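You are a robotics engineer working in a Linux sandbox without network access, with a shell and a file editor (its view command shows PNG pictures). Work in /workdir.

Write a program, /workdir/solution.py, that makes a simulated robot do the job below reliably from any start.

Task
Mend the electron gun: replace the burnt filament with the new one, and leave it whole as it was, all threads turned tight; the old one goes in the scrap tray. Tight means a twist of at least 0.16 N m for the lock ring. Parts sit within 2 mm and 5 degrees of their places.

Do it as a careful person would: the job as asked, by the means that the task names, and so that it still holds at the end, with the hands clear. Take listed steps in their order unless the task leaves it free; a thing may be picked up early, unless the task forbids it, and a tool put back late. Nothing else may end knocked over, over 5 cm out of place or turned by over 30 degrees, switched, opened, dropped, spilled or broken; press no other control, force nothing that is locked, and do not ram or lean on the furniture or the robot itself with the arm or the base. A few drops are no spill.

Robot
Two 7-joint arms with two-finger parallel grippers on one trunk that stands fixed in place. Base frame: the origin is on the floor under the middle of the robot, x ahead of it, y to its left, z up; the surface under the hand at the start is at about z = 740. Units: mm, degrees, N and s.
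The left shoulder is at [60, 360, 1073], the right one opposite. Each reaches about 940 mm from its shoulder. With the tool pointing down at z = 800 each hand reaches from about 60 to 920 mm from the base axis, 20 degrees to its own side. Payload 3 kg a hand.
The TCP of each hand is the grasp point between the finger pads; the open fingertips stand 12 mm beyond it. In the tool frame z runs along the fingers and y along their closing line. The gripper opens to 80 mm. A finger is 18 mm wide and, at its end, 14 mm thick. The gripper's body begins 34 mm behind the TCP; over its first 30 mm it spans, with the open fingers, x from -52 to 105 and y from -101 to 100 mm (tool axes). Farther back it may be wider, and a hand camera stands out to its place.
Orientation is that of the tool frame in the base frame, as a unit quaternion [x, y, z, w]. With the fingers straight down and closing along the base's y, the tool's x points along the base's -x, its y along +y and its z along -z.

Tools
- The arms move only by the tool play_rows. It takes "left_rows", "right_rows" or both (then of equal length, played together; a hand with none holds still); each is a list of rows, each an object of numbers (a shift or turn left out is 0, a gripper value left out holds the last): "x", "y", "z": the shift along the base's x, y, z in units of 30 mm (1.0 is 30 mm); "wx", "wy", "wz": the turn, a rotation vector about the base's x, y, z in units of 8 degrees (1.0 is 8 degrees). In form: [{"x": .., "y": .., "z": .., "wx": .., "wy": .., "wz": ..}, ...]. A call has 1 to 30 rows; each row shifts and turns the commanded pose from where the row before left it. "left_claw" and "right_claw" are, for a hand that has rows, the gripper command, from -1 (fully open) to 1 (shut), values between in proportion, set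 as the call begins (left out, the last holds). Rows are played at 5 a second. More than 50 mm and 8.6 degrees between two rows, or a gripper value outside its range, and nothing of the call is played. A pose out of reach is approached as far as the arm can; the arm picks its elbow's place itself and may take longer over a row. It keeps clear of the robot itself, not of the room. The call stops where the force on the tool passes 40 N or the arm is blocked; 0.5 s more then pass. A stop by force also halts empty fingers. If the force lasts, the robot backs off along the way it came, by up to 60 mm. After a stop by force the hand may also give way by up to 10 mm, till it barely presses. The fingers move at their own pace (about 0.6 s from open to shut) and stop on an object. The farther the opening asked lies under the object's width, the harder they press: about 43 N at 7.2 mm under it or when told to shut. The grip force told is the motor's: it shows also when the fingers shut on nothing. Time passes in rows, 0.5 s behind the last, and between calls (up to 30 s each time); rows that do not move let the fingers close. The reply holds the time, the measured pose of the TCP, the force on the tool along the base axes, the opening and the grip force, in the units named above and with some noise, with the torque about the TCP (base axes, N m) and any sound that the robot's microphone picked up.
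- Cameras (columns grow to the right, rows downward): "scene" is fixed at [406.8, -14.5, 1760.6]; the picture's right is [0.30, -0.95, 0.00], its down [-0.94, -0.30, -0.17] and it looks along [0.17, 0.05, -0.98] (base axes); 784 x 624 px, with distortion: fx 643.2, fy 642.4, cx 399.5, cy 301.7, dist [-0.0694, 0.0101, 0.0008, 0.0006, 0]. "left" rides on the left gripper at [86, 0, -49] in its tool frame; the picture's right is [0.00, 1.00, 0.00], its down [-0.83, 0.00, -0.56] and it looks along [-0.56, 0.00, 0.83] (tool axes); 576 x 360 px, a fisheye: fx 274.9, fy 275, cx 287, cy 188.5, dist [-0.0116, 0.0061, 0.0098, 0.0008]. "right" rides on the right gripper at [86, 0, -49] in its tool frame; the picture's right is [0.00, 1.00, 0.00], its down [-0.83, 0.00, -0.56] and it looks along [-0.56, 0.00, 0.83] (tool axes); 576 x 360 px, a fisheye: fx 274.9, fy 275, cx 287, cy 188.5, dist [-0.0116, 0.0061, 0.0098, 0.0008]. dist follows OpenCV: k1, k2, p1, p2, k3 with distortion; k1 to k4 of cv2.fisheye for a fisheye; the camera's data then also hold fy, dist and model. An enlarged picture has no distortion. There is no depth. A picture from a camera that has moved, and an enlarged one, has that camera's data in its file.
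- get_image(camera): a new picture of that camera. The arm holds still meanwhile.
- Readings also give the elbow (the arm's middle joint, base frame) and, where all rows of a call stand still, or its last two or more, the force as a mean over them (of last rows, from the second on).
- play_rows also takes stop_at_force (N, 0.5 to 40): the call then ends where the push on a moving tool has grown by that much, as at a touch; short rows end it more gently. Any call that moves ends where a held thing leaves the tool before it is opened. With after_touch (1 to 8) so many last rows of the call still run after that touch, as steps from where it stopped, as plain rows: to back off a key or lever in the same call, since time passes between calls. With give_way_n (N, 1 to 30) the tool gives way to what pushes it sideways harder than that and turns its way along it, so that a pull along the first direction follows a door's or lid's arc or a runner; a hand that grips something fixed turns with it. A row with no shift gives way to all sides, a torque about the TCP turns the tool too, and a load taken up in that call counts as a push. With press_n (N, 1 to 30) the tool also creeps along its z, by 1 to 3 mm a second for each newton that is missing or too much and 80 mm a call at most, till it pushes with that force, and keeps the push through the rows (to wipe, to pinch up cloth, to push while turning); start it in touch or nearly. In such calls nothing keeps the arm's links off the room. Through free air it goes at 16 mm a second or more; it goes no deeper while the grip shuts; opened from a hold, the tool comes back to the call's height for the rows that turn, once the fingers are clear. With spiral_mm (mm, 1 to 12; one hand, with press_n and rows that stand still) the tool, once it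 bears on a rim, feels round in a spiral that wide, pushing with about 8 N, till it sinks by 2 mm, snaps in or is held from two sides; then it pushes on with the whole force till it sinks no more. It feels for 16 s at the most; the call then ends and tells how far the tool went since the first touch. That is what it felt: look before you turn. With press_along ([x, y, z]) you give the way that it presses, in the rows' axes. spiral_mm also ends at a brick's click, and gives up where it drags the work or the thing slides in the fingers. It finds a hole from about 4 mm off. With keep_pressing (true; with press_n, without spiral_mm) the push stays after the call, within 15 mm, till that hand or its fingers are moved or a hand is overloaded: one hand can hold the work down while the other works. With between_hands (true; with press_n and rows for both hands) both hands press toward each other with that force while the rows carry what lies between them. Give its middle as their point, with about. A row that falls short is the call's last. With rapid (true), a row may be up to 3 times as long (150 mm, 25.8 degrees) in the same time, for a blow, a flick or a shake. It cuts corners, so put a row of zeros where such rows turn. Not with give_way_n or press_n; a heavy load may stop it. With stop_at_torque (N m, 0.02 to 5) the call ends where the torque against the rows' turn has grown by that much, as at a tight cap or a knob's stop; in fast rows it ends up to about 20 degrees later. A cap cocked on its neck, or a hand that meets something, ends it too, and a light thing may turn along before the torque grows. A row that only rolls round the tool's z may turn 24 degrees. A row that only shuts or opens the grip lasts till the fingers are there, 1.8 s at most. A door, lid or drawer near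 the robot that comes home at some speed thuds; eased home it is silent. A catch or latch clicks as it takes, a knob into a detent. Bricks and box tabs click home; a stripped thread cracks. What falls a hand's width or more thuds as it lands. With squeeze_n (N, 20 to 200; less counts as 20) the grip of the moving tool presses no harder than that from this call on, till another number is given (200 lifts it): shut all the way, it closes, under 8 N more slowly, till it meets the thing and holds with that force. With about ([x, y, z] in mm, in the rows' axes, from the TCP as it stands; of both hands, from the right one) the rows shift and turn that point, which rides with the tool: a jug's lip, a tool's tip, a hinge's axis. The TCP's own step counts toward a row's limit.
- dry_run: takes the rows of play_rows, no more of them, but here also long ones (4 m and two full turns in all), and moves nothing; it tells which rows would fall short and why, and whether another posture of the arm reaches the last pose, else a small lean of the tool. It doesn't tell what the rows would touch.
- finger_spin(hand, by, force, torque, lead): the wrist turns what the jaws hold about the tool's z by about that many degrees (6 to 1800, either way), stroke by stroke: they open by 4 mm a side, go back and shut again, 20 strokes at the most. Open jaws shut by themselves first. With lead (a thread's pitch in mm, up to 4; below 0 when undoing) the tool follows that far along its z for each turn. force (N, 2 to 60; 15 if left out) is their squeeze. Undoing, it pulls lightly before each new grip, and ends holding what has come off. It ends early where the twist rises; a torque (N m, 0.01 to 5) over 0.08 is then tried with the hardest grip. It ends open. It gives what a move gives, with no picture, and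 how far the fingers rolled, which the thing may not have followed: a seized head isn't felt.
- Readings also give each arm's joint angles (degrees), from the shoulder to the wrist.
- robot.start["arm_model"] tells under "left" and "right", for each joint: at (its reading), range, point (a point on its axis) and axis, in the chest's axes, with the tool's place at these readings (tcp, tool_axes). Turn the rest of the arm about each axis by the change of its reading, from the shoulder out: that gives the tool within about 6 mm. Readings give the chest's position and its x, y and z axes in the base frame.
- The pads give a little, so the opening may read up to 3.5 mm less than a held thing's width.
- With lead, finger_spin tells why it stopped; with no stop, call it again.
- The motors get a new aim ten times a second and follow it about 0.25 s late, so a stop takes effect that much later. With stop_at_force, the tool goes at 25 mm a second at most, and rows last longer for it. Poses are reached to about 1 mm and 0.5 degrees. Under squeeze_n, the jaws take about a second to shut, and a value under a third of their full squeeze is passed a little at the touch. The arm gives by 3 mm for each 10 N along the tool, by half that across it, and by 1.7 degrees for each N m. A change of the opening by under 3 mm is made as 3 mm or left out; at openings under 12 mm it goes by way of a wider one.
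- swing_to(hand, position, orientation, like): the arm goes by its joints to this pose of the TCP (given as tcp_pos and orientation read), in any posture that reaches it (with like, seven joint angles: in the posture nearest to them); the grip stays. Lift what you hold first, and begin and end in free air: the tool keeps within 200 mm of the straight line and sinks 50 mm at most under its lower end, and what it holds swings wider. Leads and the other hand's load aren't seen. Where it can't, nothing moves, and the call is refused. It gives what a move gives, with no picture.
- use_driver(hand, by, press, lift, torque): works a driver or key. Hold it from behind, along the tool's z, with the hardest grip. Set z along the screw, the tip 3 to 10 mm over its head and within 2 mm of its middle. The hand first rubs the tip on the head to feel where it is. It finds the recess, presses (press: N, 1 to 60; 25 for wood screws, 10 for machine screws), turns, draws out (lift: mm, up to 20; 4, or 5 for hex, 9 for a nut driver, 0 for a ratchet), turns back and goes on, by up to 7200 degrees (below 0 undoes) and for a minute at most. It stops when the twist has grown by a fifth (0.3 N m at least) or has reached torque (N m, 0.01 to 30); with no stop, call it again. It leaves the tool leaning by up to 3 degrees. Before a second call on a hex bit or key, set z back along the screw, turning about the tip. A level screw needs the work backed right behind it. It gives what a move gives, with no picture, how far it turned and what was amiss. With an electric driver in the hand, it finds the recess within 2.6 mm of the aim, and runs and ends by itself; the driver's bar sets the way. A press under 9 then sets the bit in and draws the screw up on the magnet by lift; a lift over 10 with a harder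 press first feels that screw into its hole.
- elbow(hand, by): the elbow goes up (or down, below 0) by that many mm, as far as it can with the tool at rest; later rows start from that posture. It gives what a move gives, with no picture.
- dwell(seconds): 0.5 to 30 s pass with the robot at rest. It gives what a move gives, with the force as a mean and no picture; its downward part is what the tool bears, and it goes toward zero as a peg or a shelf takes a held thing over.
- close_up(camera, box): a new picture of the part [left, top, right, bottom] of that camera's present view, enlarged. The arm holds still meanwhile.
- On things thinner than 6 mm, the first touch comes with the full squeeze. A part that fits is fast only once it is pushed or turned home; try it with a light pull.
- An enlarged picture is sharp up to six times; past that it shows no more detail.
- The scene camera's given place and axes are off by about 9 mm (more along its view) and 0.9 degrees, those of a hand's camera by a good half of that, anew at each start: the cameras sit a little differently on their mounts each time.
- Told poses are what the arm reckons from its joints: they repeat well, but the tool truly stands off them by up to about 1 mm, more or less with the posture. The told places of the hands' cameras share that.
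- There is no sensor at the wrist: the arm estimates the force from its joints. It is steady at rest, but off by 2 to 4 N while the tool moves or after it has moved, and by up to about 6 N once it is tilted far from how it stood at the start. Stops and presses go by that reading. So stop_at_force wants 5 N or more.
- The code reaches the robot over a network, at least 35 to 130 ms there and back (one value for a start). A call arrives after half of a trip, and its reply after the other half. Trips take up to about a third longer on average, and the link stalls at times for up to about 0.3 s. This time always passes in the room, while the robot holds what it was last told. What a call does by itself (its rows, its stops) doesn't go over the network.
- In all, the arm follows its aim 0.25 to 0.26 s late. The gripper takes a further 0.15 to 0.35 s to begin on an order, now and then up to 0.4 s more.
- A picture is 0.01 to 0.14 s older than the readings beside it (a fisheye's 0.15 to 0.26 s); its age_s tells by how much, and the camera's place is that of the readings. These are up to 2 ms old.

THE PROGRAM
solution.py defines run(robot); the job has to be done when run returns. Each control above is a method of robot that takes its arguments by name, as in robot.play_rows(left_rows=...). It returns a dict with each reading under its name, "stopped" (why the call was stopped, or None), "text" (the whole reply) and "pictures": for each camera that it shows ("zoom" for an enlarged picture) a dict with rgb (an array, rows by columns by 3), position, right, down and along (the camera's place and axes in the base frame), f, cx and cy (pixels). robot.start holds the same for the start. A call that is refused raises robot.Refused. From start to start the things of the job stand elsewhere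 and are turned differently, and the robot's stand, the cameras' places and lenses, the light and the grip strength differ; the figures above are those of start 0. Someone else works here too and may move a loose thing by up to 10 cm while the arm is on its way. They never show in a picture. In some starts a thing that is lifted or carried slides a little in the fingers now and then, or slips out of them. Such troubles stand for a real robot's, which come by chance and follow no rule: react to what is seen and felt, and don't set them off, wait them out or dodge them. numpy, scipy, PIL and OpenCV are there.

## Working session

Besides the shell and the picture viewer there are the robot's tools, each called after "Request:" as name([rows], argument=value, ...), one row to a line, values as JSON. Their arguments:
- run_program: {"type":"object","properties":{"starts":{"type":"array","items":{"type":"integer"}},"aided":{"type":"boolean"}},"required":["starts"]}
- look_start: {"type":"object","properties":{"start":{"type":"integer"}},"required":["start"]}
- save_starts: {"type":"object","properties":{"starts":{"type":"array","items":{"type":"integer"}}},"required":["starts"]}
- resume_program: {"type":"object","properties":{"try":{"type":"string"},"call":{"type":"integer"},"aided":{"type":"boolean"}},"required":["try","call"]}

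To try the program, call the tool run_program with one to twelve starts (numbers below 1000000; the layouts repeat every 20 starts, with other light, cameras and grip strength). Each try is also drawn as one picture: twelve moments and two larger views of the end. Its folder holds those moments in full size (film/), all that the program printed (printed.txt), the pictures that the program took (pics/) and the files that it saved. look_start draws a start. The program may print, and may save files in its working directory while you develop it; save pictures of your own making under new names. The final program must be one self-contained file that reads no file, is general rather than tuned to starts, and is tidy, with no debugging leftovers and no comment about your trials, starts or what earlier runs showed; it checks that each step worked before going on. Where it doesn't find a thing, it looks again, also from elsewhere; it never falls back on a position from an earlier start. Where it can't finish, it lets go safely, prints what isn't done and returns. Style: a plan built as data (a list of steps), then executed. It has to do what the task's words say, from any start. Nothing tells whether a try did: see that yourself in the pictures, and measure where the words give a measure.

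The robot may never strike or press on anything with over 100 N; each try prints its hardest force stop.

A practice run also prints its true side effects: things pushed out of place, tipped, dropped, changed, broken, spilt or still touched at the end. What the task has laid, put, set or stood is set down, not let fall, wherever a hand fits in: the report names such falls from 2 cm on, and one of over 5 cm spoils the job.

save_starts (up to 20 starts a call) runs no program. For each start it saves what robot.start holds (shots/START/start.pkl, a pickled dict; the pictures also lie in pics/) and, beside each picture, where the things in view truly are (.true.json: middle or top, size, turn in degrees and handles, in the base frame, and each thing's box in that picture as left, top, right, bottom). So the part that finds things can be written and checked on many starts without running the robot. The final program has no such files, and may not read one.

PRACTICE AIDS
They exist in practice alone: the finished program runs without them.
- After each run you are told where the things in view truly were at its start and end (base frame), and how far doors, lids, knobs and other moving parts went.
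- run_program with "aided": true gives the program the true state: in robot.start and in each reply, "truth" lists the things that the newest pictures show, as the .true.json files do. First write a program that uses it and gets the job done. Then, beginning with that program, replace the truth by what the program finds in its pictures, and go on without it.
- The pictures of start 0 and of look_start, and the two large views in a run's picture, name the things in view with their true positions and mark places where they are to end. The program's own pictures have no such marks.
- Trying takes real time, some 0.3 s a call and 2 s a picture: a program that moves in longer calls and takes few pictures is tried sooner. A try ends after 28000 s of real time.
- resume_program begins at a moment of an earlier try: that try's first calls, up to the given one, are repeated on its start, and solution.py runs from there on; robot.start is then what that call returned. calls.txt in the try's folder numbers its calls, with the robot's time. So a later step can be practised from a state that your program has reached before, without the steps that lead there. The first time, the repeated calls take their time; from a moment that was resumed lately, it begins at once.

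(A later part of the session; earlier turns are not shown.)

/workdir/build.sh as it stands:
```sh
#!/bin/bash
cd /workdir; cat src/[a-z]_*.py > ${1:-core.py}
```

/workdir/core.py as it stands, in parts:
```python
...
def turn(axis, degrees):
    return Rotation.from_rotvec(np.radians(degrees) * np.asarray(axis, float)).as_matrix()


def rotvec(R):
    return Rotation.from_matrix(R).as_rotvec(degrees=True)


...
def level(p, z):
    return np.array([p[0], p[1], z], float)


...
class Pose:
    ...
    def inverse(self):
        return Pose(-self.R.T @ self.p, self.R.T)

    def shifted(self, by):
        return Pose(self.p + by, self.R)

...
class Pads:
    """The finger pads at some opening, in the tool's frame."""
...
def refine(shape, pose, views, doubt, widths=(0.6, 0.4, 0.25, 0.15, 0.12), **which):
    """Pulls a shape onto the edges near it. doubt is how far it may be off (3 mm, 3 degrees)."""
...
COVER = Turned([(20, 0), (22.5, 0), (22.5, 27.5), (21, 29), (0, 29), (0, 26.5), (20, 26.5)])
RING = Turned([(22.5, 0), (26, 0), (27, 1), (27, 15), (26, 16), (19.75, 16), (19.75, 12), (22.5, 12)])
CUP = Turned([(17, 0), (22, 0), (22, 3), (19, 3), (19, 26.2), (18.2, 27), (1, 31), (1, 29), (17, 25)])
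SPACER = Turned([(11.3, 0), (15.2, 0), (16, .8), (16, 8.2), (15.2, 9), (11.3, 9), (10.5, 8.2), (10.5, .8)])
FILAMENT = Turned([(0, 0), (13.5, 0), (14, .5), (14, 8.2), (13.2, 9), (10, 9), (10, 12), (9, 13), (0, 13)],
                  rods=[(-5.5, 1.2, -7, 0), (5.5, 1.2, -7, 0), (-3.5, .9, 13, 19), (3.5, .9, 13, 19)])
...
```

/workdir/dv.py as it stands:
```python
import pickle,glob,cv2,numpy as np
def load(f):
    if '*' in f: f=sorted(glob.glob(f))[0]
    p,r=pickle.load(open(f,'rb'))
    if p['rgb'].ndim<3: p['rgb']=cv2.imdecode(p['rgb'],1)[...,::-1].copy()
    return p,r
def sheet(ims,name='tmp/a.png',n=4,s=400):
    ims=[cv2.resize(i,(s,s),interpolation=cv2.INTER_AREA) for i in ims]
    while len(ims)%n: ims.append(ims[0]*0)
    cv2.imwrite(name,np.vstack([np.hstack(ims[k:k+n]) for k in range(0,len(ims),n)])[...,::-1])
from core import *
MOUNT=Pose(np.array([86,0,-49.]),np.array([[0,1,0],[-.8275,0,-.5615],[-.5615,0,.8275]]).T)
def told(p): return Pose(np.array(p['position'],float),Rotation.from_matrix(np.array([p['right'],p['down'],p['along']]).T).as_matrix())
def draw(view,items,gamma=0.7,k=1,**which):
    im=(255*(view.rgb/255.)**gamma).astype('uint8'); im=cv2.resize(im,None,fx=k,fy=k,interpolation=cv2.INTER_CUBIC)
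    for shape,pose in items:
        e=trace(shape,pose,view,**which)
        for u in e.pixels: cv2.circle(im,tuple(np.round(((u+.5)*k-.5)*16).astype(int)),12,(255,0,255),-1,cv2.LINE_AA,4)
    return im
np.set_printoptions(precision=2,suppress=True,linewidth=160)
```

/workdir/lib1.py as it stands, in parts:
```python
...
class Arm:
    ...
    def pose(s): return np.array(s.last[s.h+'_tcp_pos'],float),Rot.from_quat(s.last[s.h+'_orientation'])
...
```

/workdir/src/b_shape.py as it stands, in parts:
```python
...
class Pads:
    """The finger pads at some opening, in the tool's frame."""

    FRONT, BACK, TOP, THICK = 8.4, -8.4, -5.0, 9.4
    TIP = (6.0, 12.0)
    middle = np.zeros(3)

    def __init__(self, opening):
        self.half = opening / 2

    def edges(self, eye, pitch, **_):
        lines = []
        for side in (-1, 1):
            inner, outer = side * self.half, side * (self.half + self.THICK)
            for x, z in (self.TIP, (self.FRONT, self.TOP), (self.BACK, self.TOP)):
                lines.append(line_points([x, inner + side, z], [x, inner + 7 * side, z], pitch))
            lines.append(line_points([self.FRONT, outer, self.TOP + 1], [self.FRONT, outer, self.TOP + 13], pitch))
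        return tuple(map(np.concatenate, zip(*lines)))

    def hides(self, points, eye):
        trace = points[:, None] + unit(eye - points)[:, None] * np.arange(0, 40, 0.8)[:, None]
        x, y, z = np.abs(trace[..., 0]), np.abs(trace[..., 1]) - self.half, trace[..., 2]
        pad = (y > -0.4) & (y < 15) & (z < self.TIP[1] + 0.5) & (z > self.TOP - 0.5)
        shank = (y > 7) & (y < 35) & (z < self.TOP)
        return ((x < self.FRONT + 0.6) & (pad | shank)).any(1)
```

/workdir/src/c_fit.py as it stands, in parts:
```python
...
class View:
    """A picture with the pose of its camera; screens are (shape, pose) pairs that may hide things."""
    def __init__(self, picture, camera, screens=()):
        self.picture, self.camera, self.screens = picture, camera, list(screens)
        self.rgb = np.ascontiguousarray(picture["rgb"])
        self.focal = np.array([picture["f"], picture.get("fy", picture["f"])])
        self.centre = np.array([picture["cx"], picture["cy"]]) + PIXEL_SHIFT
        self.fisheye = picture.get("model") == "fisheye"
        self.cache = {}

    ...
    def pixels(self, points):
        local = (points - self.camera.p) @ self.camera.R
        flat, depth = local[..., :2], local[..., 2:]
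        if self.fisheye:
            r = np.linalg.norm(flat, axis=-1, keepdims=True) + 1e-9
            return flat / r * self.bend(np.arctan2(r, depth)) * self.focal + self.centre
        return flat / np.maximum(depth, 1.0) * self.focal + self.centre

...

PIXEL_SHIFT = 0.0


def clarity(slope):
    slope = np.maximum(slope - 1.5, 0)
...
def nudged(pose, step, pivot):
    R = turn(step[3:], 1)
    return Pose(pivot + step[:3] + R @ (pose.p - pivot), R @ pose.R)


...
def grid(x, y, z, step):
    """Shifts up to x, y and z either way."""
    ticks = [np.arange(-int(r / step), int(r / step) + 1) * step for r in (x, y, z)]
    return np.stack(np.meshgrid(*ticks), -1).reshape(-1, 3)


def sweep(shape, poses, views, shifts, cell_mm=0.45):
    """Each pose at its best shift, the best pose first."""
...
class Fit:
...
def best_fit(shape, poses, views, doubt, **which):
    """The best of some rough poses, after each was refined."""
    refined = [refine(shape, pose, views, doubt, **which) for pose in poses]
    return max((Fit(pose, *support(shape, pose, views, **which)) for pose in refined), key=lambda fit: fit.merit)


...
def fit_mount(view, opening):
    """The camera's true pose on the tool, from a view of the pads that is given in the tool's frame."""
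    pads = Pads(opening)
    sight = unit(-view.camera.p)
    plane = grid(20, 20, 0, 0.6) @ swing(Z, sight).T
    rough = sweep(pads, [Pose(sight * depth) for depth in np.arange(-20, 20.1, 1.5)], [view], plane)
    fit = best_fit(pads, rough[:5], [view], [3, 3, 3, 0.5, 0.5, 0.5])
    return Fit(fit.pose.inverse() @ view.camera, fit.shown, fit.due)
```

```bash
cd /workdir && cat lib1.py ex7.py ex8.py t3.py
```

```text
import numpy as np, cv2, pickle
from scipy.spatial.transform import Rotation as Rot
DOWN = Rot.from_quat([0,1,0,0])
def Rz(a): return Rot.from_euler('z',a,degrees=True)
def Ry(a): return Rot.from_euler('y',a,degrees=True)
def ori(yaw,tilt=0): return Rz(yaw)*Ry(tilt)*DOWN
class Lost(Exception): pass
class Arm:
    def __init__(s,robot,h):
        s.r=robot; s.h=h; s.last=dict(robot.start); s.sync(); s.n=0
    def sync(s): s.p,s.R=s.pose()
    def pose(s): return np.array(s.last[s.h+'_tcp_pos'],float),Rot.from_quat(s.last[s.h+'_orientation'])
    def call(s,name,**k):
        r=getattr(s.r,name)(**k); s.last={**s.last,**r}
        extra=[x for x in r['text'].split('\n') if not x.startswith(('left_','right_','chest','clock','stopped in','stops so')) and 'joints allow' not in x]
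        if name not in('get_image','close_up'):
            if extra: print('    !',r['clock'],extra)
            if r['stopped'] and 'as much as was asked' not in r['stopped']: print('    STOP',r['clock'],r['stopped'],r[s.h+'_tcp_pos'],r[s.h+'_gripper_width'])
        return r
    def show(s,tag=''):
        l=s.last; h=s.h
        print(tag,'t',l['clock'],'p',l[h+'_tcp_pos'],'F',l[h+'_force'],'w',l[h+'_gripper_width'],'g',l[h+'_grasp_force'],'touch' if l['stopped'] else '')
    def go(s,p=None,R=None,step=45,rstep=8.4,width=None,hold=0,**k):
        h=s.h; p0,R0=s.p,s.R
        p=p0 if p is None else np.array(p,float); R=R0 if R is None else R; d=p-p0
        z0,z1=R0.apply([0,0,1]),R.apply([0,0,1]); ax=np.cross(z0,z1); an=np.arctan2(np.linalg.norm(ax),z0@z1); sw=ax/(np.linalg.norm(ax)+1e-12)*an
        tw=((Rot.from_rotvec(sw)*R0).inv()*R).as_rotvec(degrees=True)[2]
        j7=s.last[h+'_joint angles'][6]; sg=1 if h=='right' else -1
        tw=min((tw,tw-360,tw+360),key=lambda t:abs(j7+sg*t+45))if not -205<j7+sg*tw<115 else tw
        n=max(1,int(np.ceil(max(np.linalg.norm(d)/step,np.hypot(np.degrees(an),tw)/rstep))))
        Rs=[Rot.from_rotvec(sw*i/n)*R0*Rz(tw*i/n) for i in range(n+1)]
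        rows=[dict(zip(('x','y','z','wx','wy','wz'),map(float,np.r_[d/30/n,(Rs[i+1]*Rs[i].inv()).as_rotvec(degrees=True)/8]))) for i in range(n)]+[{'x':0.0}]*hold
        s.p,s.R=p,R
        while rows:
            a={h+'_rows':rows[:30]}; rows=rows[30:]
            if width is not None: a[h+'_claw']=float(1-width/40)
            r=s.call('play_rows',**a,**k)
            if 'out of reach' in r['text']: raise RuntimeError('reach')
            if r['stopped']:
                s.sync()
                if 'as much as was asked' not in r['stopped']: raise Lost(r['stopped'])
                return True
        q,S=s.pose(); s.p=s.p+0.3*(q-s.p); s.R=Rot.from_rotvec(0.3*(S*s.R.inv()).as_rotvec())*s.R
        return False
    def grip(s,width,**k):
        return s.call('play_rows',**{s.h+'_rows':[{'x':0.0}],s.h+'_claw':float(np.clip(1-width/40,-1,1))},**k)
    def save(s,name,pic):
        s.n+=1; q=dict(pic); q['rgb']=cv2.imencode('.png',pic['rgb'][...,::-1])[1]
        pickle.dump((q,{k:v for k,v in s.last.items() if k not in('pictures','arm_model','text')}),open('v%02d_%s.pkl'%(s.n,name),'wb'))
    def snap(s,name):
        r=s.call('get_image',camera=s.h); s.save(name,r['pictures'][s.h]); return r['pictures'][s.h]
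    def zoom(s,P,rad,name):
        p,R=s.pose(); c=dict(s.r.start['pictures'][s.h]); c.update(position=p+R.apply(CAMP),right=R.apply([0,1,0]),down=R.apply([-.8275,0,-.5615]),along=R.apply(CAMA))
        u=project(c,P); k=max(48,c['f']*rad/np.linalg.norm(P-c['position']))
        u=np.clip(u,[k,k],[576-k,360-k])
        r=s.call('close_up',camera=s.h,box=[float(b) for b in (u[0]-k,u[1]-k,u[0]+k,u[1]+k)]); s.save(name,r['pictures']['zoom'])
    def true(s,name):
        for t in s.last['truth']:
            if t['name']==name: return t
def project(c,P):
    P=np.asarray(P,float); d=P-c['position']
    x,y,z=d@c['right'],d@c['down'],d@c['along']
    r=np.hypot(x,y)+1e-12; t=np.arctan2(r,z); k=c['dist']
    td=t*(1+k[0]*t**2+k[1]*t**4+k[2]*t**6+k[3]*t**8); u,v=x/r*td,y/r*td
    return np.stack([c['f']*u+c['cx'],c['fy']*v+c['cy']],-1)
CAMP=np.array([86,0,-49.]); CAMA=np.array([-0.5615,0,0.8275])
def run(robot):
    a=Arm(robot,'right'); l=Arm(robot,'left')
    l.go([400,520,1100])
    G=np.array(a.true('dust cover')['centre'])*[1,1,0]
    a.go([430,-20,1080],ori(0)); a.snap('survey')
    fil=a.true('new filament'); F=np.array(fil['centre'])
    at=lambda p,z:np.array([p[0],p[1],z],float)
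    parks={n:np.array([330+80*(i//2),G[1]+100*(i%2)+20*(i//2)]) for i,n in enumerate(['dust cover','lock ring','grid cup','spacer ring'])}
    a.go(at([330,-120],900),ori(-60),width=70); a.go(at([330,-120],810))
    a.zoom(a.p,62,'fing70'); a.grip(30); a.zoom(a.p,40,'fing30'); a.go(at([330,-120],910),width=65)
    for y in (0,90):
        a.go(at(G,910),ori(y)); a.zoom(at(G,830),55,'gun%d'%y)
    a.snap('gunraw')
    info={'dust cover':(848,65,757,40),'lock ring':(827.5,70,752.7,42),'grid cup':(844,58,760,38),'spacer ring':(846,50,753,30),'burnt filament':(837.5,44,765,28)}
    def hand(n,tag): a.zoom(a.p+[0,0,-3],info[n][3],tag+'_'+n.split()[1]); print(tag,n,np.round(a.true(n)['centre']-a.pose()[0],1),a.true(n)['tilt'])
    held={}
    for n,(z,w,zt,r) in info.items():
        a.go(at(G,890),ori(90),width=w); a.go(at(G,z+8)); a.go(at(G,z),step=4)
        if n=='lock ring':
            for i in range(4):
                r=a.call('finger_spin',hand='right',by=-1800,force=25,lead=-1.5); a.sync()
                if r['stopped']: break
        else: a.grip(0,squeeze_n=40); a.show('grip')
        hand(n,'on')
        a.go(at(a.p,a.p[2]+20),step=7); a.show('pulled'); a.go(at(a.p,900),step=15)
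        P=parks[n] if n in parks else np.array(a.true('scrap tray')['centre'])
        a.go(at(P,900),ori(0 if n in parks else 0)); a.go(at(P,zt+25)); hand(n,'low')
        a.go(at(P,zt+3),step=10); a.go(at(P,zt-4),step=1,stop_at_force=5); a.show('down'); a.grip(w); a.go(at(P,900))
    for y in (0,90):
        a.go(at(G,875),ori(y)); a.zoom(at(G,824),35,'sock%d'%y)
    a.go(at(G,900))
    for y in (0,90):
        a.go(at(F,900),ori(y)); a.go(at(F,830)); a.zoom(at(F,752),32,'fil%d'%y); a.go(at(F,900))
    a.snap('filraw'); fil=a.true('new filament'); print(fil)
    if fil['tilt']>3: return
    F=np.array(fil['centre']); y=(fil['yaw']+90+45)%180-45
    info['new filament']=(837.5,40,760.5,28)
    for n in ['new filament','spacer ring','grid cup','lock ring','dust cover']:
        z,w,zt,r=info[n]; P=parks.get(n,F); R=ori(y if n=='new filament' else 0)
        a.go(at(P,900),R,width=w); a.go(at(P,zt+50)); a.zoom(at(P,750),r+5,'park_'+n.split()[1])
        t=a.true(n); print('parked',t['centre'],P); P=t['centre']
        a.go(at(P,zt+20)); a.go(at(P,zt),step=7); a.grip(0,squeeze_n=40); a.show('grip')
        a.go(at(P,900),step=25); a.go(at(G,900),ori(0 if n=='new filament' else 90))
        top={'new filament':14,'spacer ring':18}.get(n,34)
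        a.go(at(G,z+top)); hand(n,'hover')
        a.go(at(G,z+10),step=2,stop_at_force=7) or a.go(at(G,z-2),step=1,stop_at_force=7); a.show('in')
        if n=='lock ring':
            for i in range(4):
                r=a.call('finger_spin',hand='right',by=1800,force=20,lead=1.5,torque=0.25); a.sync()
                if r['stopped']: break
            a.go(at(G,828),ori(120)); a.grip(0,squeeze_n=200); out=[]
            for i in range(30):
                a.go(R=Rz(-3)*a.R,hold=1); out.append((round(float((a.pose()[1]*DOWN.inv()).as_euler('zyx',degrees=True)[0]),1),a.last['right_ft_torque'][2]))
                if 'crack' in a.last['text']: break
            print(out)
        a.grip(w); a.go(at(G,890)); a.zoom(at(G,835),40,'set_'+n.split()[1]); print('set',a.true(n))
def run(robot):
    a=Arm(robot,'right'); l=Arm(robot,'left')
    G=np.array(a.true('dust cover')['centre'])*[1,1,0]; F=np.array(a.true('new filament')['centre'])
    at=lambda p,z:np.array([p[0],p[1],z],float)
    a.go([400,-450,1100])
    for m,home in ((l,[400,520,1100]),(a,None)):
        m.last.update(robot.dwell(seconds=0.5)); m.sync()
        m.go([450,G[1]+(100 if m is l else -150),1080],ori(0),hold=2); m.snap(m.h+'survey')
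        m.go(at(G+[-40,0,0],950),ori(90),width=60); m.zoom(m.p,55,m.h+'fing60'); m.grip(24); m.zoom(m.p,36,m.h+'fing24')
        for i,(y,t,d,off) in enumerate([(90,0,230,[0,0]),(90,0,150,[30,10]),(45,-20,180,[-20,-30]),(0,-25,170,[0,0]),(0,0,160,[0,30]),(0,0,260,[0,-50]),(-45,10,170,[0,0]),(-90,0,160,[0,0]),(-90,-20,200,[20,20])]):
            R=ori(y,t); p=at(G,830)+[*off,0]-R.apply(CAMA)*d-R.apply(CAMP); p[2]=max(p[2],890)
            try: m.go(p,R,hold=3)
            except RuntimeError: m.sync(); continue
            m.zoom(at(G,790),70,m.h+'gun%d'%i)
        m.go(at(G,950),ori(0))
        if home: m.go(home)
    for y in (-45,45,135):
        a.go(at(F,900),ori(y)); a.go(at(F,835),hold=3); a.zoom(at(F,752),34,'fil%d'%y); a.go(at(F,900))
    a.go(hold=2); a.snap('filraw')
from dv import *
from scipy.optimize import least_squares
import sys
def blobs(v):
    g=cv2.GaussianBlur(v.rgb.astype(np.float32).mean(2),(0,0),.7); bg=cv2.morphologyEx(g,cv2.MORPH_CLOSE,cv2.getStructuringElement(2,(45,45)))
    n,l,s,c=cv2.connectedComponentsWithStats((g<.55*bg).astype('uint8')); out=[]
    for i in range(1,n):
        if 60<s[i,4]<1200 and s[i,4]>.7*s[i,2]*s[i,3]: out.append(c[i])
    return np.array(out)
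holes=lambda r,z:np.array([[r*np.cos(a),r*np.sin(a),z] for a in np.arange(8)*np.pi/4])
D=[]
for st in (40,47,55,48,46):
  for h in ('left','right'):
    p,r=load(f'runs/011_start{st}/*{h}fing24.pkl'); M=fit_mount(View(p,MOUNT),r[h+'_gripper_width']).pose
    obs=[]
    for f in sorted(glob.glob(f'runs/011_start{st}/*{h}gun?.pkl')):
        p,r=load(f); G=level([t for t in r['truth'] if t['name']=='dust cover'][0]['centre'],0)
        T=told(p)@MOUNT.inverse(); v=View(p,T@M); b=blobs(v); u=v.pixels(G+holes(38,760))
        d=np.linalg.norm(u[:,None]-b[None],axis=2); ok=d.min(1)<16
        if ok.sum()>=4: obs.append((p,T,np.where(ok)[0],b[d.argmin(1)[ok]]))
    D.append((st,h,M,G,obs))
def res1(x,d,r,z,free):
    st,h,M,G,obs=d; Mx=nudged(M,x[:6],np.zeros(3)); out=[]
    for k,(p,T,i,b) in enumerate(obs):
        e=x[9+3*k:12+3*k]
        v=View(p,T@Mx); out.append((v.pixels(G+x[6:9]+e+holes(r,z)[i])-b).ravel()/.2); out.append(e/.2)
    return np.concatenate(out+[x[6:9]/.6])
for r,z in [(38,760),(38,762),(38,758),(37.5,760),(38.5,760)]:
    S=[least_squares(res1,np.zeros(9+3*len(d[4])),args=(d,r,z,1),loss='soft_l1') for d in D]
    print(r,z,round(sum(s.cost for s in S)),np.mean([s.x[:9] for s in S],0))
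    if (r,z)==(38,760): keep=S
for d,s in zip(D,keep): print(d[0],d[1],len(d[4]),s.x[:9],'view err',s.x[9:].reshape(-1,3).std(0),round(s.cost))
pickle.dump({(d[0],d[1]):(lambda m:(m.p,m.R))(nudged(d[2],s.x[:6],np.zeros(3))) for d,s in zip(D,keep)},open('tmp/mounts.pkl','wb'))
```

```bash
cd /workdir && ./build.sh && cat > t4.py <<'EOF'
from dv import *
ims=[]
for st in (40,47):
  for i in (0,3,4,7):
    p,r=load(f'runs/011_start{st}/*rightgun{i}.pkl'); ims.append(p['rgb'])
sheet(ims,n=4,s=480)
EOF
python t4.py
```

```text
(no output)
```

View /workdir/tmp/a.png

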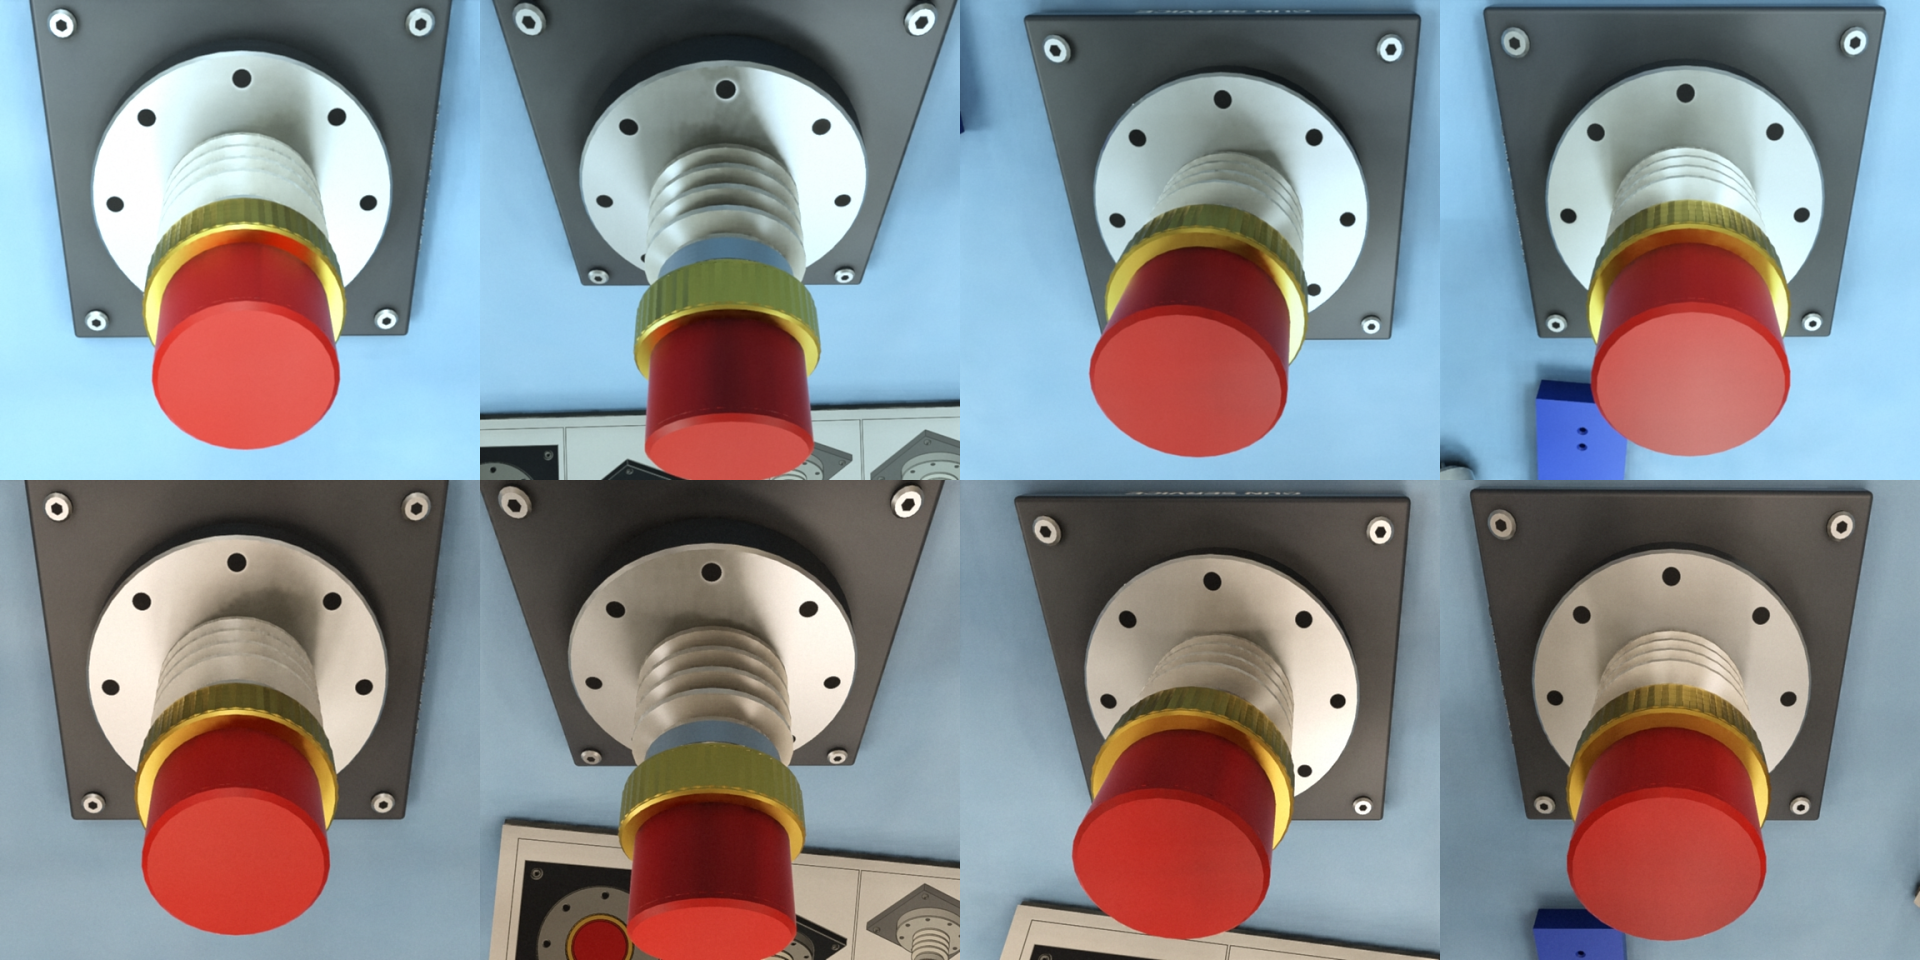

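```bash
cd /workdir && cat > t3.py <<'EOF'
from dv import *
from scipy.optimize import least_squares
import sys
def blobs(v):
    g=cv2.GaussianBlur(v.rgb.astype(np.float32).mean(2),(0,0),.7); bg=cv2.morphologyEx(g,cv2.MORPH_CLOSE,cv2.getStructuringElement(2,(35,35)))
    n,l,s,c=cv2.connectedComponentsWithStats((g<.55*bg).astype('uint8')); out=[]
    for i in range(1,n):
        if 120<s[i,4]<1200 and s[i,4]>.7*s[i,2]*s[i,3] and .6<s[i,2]/s[i,3]<1.7: out.append(c[i])
    return np.array(out).reshape(-1,2)
holes=lambda r,z:np.array([[r*np.cos(a),r*np.sin(a),z] for a in np.arange(8)*np.pi/4])
RAW=[]
for st in (40,47,55,48,46):
  for h in ('left','right'):
    p,r=load(f'runs/011_start{st}/*{h}fing24.pkl'); M=fit_mount(View(p,MOUNT),r[h+'_gripper_width']).pose
    obs=[]
    for f in sorted(glob.glob(f'runs/011_start{st}/*{h}gun?.pkl')):
        p,r=load(f); G=level([t for t in r['truth'] if t['name']=='dust cover'][0]['centre'],0)
        T=told(p)@MOUNT.inverse(); v=View(p,T@M); b=blobs(v)
        if len(b): obs.append((p,T,v,b))
    RAW.append((st,h,M,G,obs))
best=[]
for r in np.arange(32,48,1.):
  for z in np.arange(746,780,2.):
    c=0
    for st,h,M,G,obs in RAW:
        for p,T,v,b in obs:
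            d=np.linalg.norm(v.pixels(G+holes(r,z))[:,None]-b[None],axis=2).min(0); c+=np.exp(-.5*(d/6)**2).sum()
    best.append((c,r,z))
print(sorted(best)[::-1][:8],sum(len(o[3]) for d in RAW for o in d[4]))
EOF
python t3.py
```

```text
[(np.float64(371.60895015956874), np.float64(42.0), np.float64(762.0)), (np.float64(343.8736947082022), np.float64(43.0), np.float64(762.0)), (np.float64(327.4662150996822), np.float64(42.0), np.float64(760.0)), (np.float64(320.97962544323116), np.float64(42.0), np.float64(764.0)), (np.float64(314.31843151422515), np.float64(43.0), np.float64(764.0)), (np.float64(306.4110600320674), np.float64(41.0), np.float64(762.0)), (np.float64(297.76811269942516), np.float64(43.0), np.float64(760.0)), (np.float64(281.44213204642415), np.float64(41.0), np.float64(760.0))] 556
```

```bash
cd /workdir && sed -i '/^best=\[\]/,$d' t3.py && cat >> t3.py <<'EOF'
D=[]
for st,h,M,G,obs in RAW:
    o=[]
    for p,T,v,b in obs:
        d=np.linalg.norm(v.pixels(G+holes(42,762))[:,None]-b[None],axis=2); ok=d.min(1)<14
        if ok.sum()>=4: o.append((p,T,np.where(ok)[0],b[d.argmin(1)[ok]]))
    D.append((st,h,M,G,o))
def res1(x,d,r,z):
    st,h,M,G,obs=d; Mx=nudged(M,x[:6],np.zeros(3)); out=[]
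    for k,(p,T,i,b) in enumerate(obs):
        e=x[9+3*k:12+3*k]
        v=View(p,T@Mx); out.append((v.pixels(G+x[6:9]+e+holes(r,z)[i])-b).ravel()/.2); out.append(e/.2)
    return np.concatenate(out+[x[6:9]/.6])
for r,z in [(42,762),(42,762.5),(42,761.5),(42.3,762),(41.7,762)]:
    S=[least_squares(res1,np.zeros(9+3*len(d[4])),args=(d,r,z),loss='soft_l1') for d in D]
    print(r,z,round(sum(s.cost for s in S)),np.mean([s.x[:9] for s in S],0))
    if (r,z)==(42,762): keep=S
for d,s in zip(D,keep): print(d[0],d[1],len(d[4]),s.x[:9],'view err',s.x[9:].reshape(-1,3).std(0),round(s.cost))
pickle.dump({(d[0],d[1]):(lambda m:(m.p,m.R))(nudged(d[2],s.x[:6],np.zeros(3))) for d,s in zip(D,keep)},open('tmp/mounts.pkl','wb'))
EOF
time python t3.py
```

```text
42 762 167 [ 0.78  0.09 -0.48  0.04 -0.5  -0.03 -0.2   0.34  1.56]
42 762.5 159 [ 0.78  0.09 -0.5   0.04 -0.5  -0.03 -0.2   0.33  1.09]
42 761.5 175 [ 0.79  0.09 -0.47  0.04 -0.5  -0.03 -0.19  0.34  2.05]
42.3 762 212 [ 1.61  0.06 -1.76  0.04 -0.51 -0.03 -0.25  0.36  1.29]
41.7 762 219 [ 0.01  0.13  0.92  0.04 -0.49 -0.03 -0.15  0.34  1.72]
40 left 9 [ 0.41  0.27 -0.02  0.15 -0.64  0.27 -0.22  1.49  1.1 ] view err [0.06 0.19 0.14] 31
40 right 8 [ 0.38  0.12 -0.2  -0.11 -0.47 -0.2   0.24  0.06  1.69] view err [0.15 0.13 0.08] 22
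47 left 9 [ 0.98 -0.01 -0.49  0.06 -0.41 -0.04 -0.97  0.13  1.63] view err [0.15 0.12 0.11] 17
47 right 8 [ 0.99  0.3  -1.16  0.1  -0.38  0.01 -0.77  0.13  2.37] view err [0.29 0.19 0.1 ] 22
55 left 9 [ 0.53  0.08 -0.5  -0.1  -0.49 -0.13 -0.07 -0.32  1.74] view err [0.09 0.11 0.07] 8
55 right 8 [ 0.77  0.02 -0.26  0.08 -0.36  0.01 -0.18  0.19  1.13] view err [0.12 0.11 0.08] 7
48 left 9 [ 0.9  -0.12 -0.9   0.28 -0.48  0.48  0.41  0.99  1.58] view err [0.12 0.18 0.12] 21
48 right 8 [ 1.   -0.01 -0.4  -0.09 -0.56 -0.29 -0.12  0.16  1.49] view err [0.07 0.08 0.1 ] 7
46 left 9 [ 0.96  0.07 -0.7  -0.04 -0.7  -0.22 -0.84  0.11  1.58] view err [0.17 0.16 0.08] 16
46 right 9 [ 0.94  0.15 -0.14  0.06 -0.5  -0.16  0.58  0.41  1.31] view err [0.16 0.09 0.24] 15
real	0m15.914s
user	0m17.075s
sys	0m0.224s
```

```bash
cd /workdir && cat > t5.py <<'EOF'
from dv import *
import core
from scipy.optimize import least_squares
MM={k:Pose(*v) for k,v in pickle.load(open('tmp/mounts.pkl','rb')).items()}
V=[]
for (st,h),M in MM.items():
    for o in (24,60):
        p,r=load(f'runs/011_start{st}/*{h}fing{o}.pkl'); V.append((View(p,M),r[h+'_gripper_width'],M,o))
ims=[draw(v,[(Pads(w),Pose(np.zeros(3)))]) for v,w,M,o in V[:8]]
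sheet(ims,n=4,s=500)
def dev(x):
    Pads.TIP=(x[0],12.); Pads.FRONT=x[1]; Pads.BACK=x[2]; Pads.THICK=x[3]
    out=[]
    for v,w,M,o in V:
        v0=View(v.picture,MOUNT); v0.cache=v.cache
        start=MOUNT@M.inverse(); start=Pose(start.p,np.eye(3))
        f=refine(Pads(w),start,[v0],[3,3,3,.5,.5,.5],widths=(.6,.4,.25,.15,.12,.12))
        d=f.inverse()@MOUNT@M.inverse(); out.append(np.r_[d.p,rotvec(d.R)*2])
    return np.array(out)
x=np.array([6,8.4,-8.4,9.4]); print(dev(x)[::2].mean(0),dev(x)[1::2].mean(0))
s=least_squares(lambda x:dev(x)[::2].mean(0)[[0,2,4]].tolist()+[(x[1]+x[2])*.1],x,diff_step=.02,max_nfev=8); print(s.x)
d=dev(s.x); print(d[::2].mean(0),d[::2].std(0)); print(d[1::2].mean(0),d[1::2].std(0))
print([w for v,w,M,o in V])
EOF
time python t5.py
```

```text
[-0.8  -0.09  0.5  -0.08  1.    0.05] [-0.64 -0.04  0.38 -0.04  0.92 -0.  ]
[ 3.08  8.65 -8.93  9.5 ]
[ 0.   -0.09  0.01 -0.04  0.01  0.06] [0.24 0.12 0.32 0.22 0.22 0.39]
[-0.11 -0.04  0.03 -0.   -0.08  0.02] [0.23 0.13 0.29 0.21 0.29 0.4 ]
[24.1, 60.0, 24.1, 60.0, 23.9, 59.9, 23.9, 59.9, 24.0, 60.0, 24.0, 60.0, 23.9, 60.1, 23.9, 60.1, 24.1, 59.9, 24.1, 59.9]
real	0m5.388s
user	0m5.279s
sys	0m0.316s
```

View /workdir/tmp/a.png

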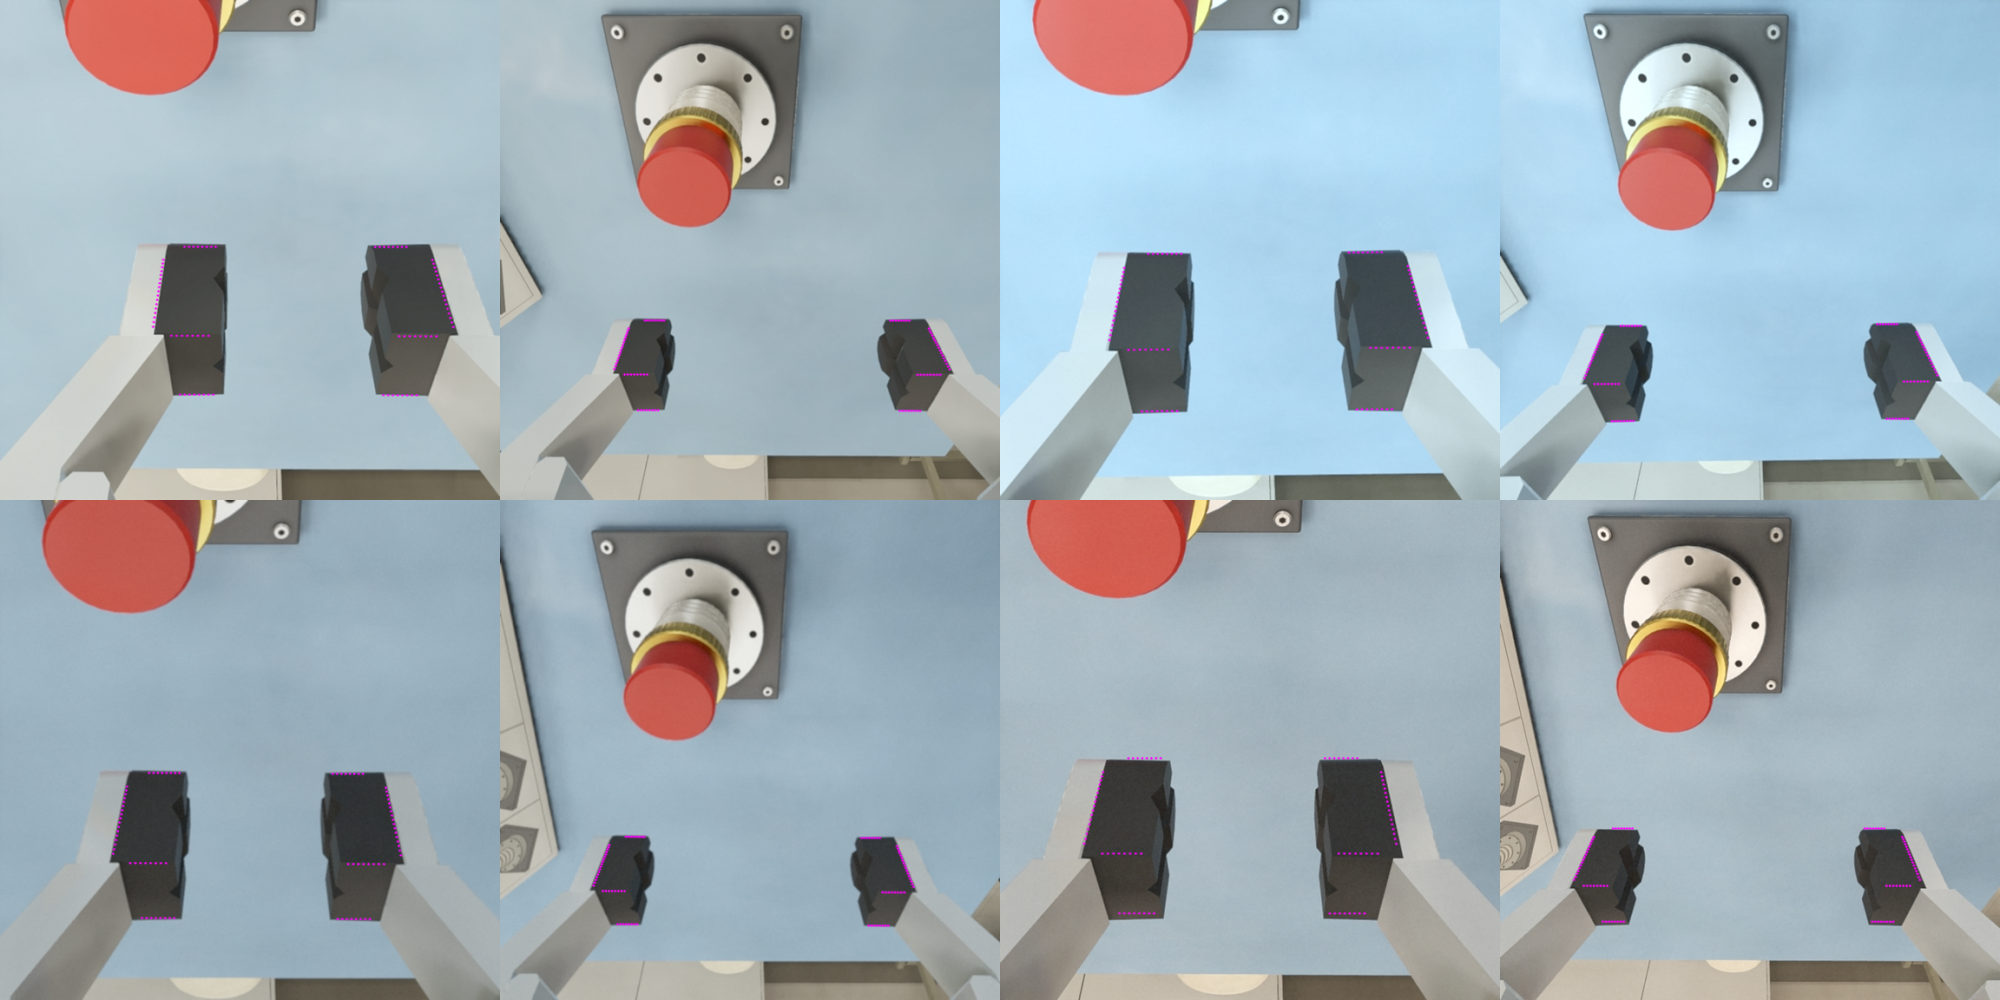

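```bash
cd /workdir && python - <<'EOF'
import re
s=open('src/b_shape.py').read()
s=s.replace("""    TIP = (6.0, 12.0)
""","""    TIP = (6.0, 12.0)
    SEAT = Pose(np.array([0.75, 0, -0.45]), turn(Y, -0.5))
""")
open('src/b_shape.py','w').write(s)
s=open('src/c_fit.py').read()
s=s.replace("return Fit(fit.pose.inverse() @ view.camera, fit.shown, fit.due)","return Fit(Pads.SEAT @ fit.pose.inverse() @ view.camera, fit.shown, fit.due)")
s=s.replace(' + PIXEL_SHIFT','').replace("PIXEL_SHIFT = 0.0\n\n\n","")
open('src/c_fit.py','w').write(s)
EOF
./build.sh; ls runs/010_start21 | tr '\n' ' '; cat >> dv.py <<'EOF'

_M={}
def mount(run,h='right'):
    if (run,h) not in _M:
        p,r=load(f'{run}/*fing30.pkl' if '010' in run else f'{run}/*{h}fing24.pkl'); _M[run,h]=fit_mount(View(p,MOUNT),r[h+'_gripper_width']).pose
    return _M[run,h]
def view(run,name,h='right'):
    p,r=load(f'{run}/*_{name}.pkl'); T=told(p)@MOUNT.inverse()
    return View(p,T@mount(run,h),[(Pads(r[h+'_gripper_width']),T)]),T,{t['name']:t for t in r.get('truth',[])}
EOF
cat > t6.py <<'EOF'
from dv import *
import sys
S={'cover':(COVER,'dust cover'),'ring':(RING,'lock ring'),'cup':(CUP,'grid cup'),'spacer':(SPACER,'spacer ring'),'filament':(FILAMENT,'new filament')}
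n=sys.argv[1]; sh,tn=S[n]; key=tn.split()[1]
ims=[]
for st in (21,22):
  run=f'runs/010_start{st}'
  for tag in ('park_','hover_','low_'):
    fs=sorted(glob.glob(f'{run}/*_{tag}{key}.pkl')); f=fs[-1] if n=='spacer' else fs[0]
    if n=='spacer' and tag!='low_': f=fs[0]
    if n=='ring' and tag!='low_': f=fs[-1]
    p,r=load(f); T=told(p)@MOUNT.inverse(); v=View(p,T@mount(run),[(Pads(r['right_gripper_width']),T)])
    t=[t for t in r['truth'] if t['name']==(tn if not(n=='filament' and tag=='low_') else 'burnt filament')][0]
    P=Pose(np.array(t['centre'])-sh.middle)
    c=sweep(sh,[P.shifted(Z*z) for z in np.arange(-4,4.1,1)],[v],grid(5,5,0,.4))
    fit=best_fit(sh,c[:3],[v],[2,2,2,1,1,.1]); print(st,tag,fit.pose.p-P.p,round(fit.pose.tilt,1),round(fit.share,2),t['size'])
    ims.append(draw(v,[(sh,fit.pose)],k=1.15,pitch=1.5))
sheet(ims,n=3,s=660)
EOF
python t6.py filament
```

```text
calls.txt film film.png pics printed.txt solution.py v01_survey.pkl v02_fing70.pkl v03_fing30.pkl v04_gun0.pkl v05_gun90.pkl v06_gunraw.pkl v07_on_cover.pkl v08_low_cover.pkl v09_on_ring.pkl v10_low_ring.pkl v11_on_cup.pkl v12_low_cup.pkl v13_on_ring.pkl v14_low_ring.pkl v15_on_filament.pkl v16_low_filament.pkl v17_sock0.pkl v18_sock90.pkl v19_fil0.pkl v20_fil90.pkl v21_filraw.pkl v22_park_filament.pkl v23_hover_filament.pkl v24_set_filament.pkl v25_park_ring.pkl v26_hover_ring.pkl v27_set_ring.pkl v28_park_cup.pkl v29_hover_cup.pkl v30_set_cup.pkl v31_park_ring.pkl v32_hover_ring.pkl v33_set_ring.pkl v34_park_cover.pkl v35_hover_cover.pkl v36_set_cover.pkl 21 park_ [2.55 1.45 1.87] 0.7 0.61 [28.0, 28.0, 26.0]
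21 hover_ [-0.65 -0.06  0.63] 0.6 0.55 [28.0, 28.0, 26.0]
21 low_ [-0.08 -0.69  0.51] 0.2 0.56 [28.0, 28.0, 26.0]
22 park_ [0.57 2.11 3.24] 0.9 0.56 [28.0, 28.0, 26.0]
22 hover_ [-0.34  0.34  0.31] 0.3 0.52 [28.0, 28.0, 26.0]
22 low_ [-0.18  1.22  0.52] 0.2 0.55 [28.0, 28.0, 26.0]
```

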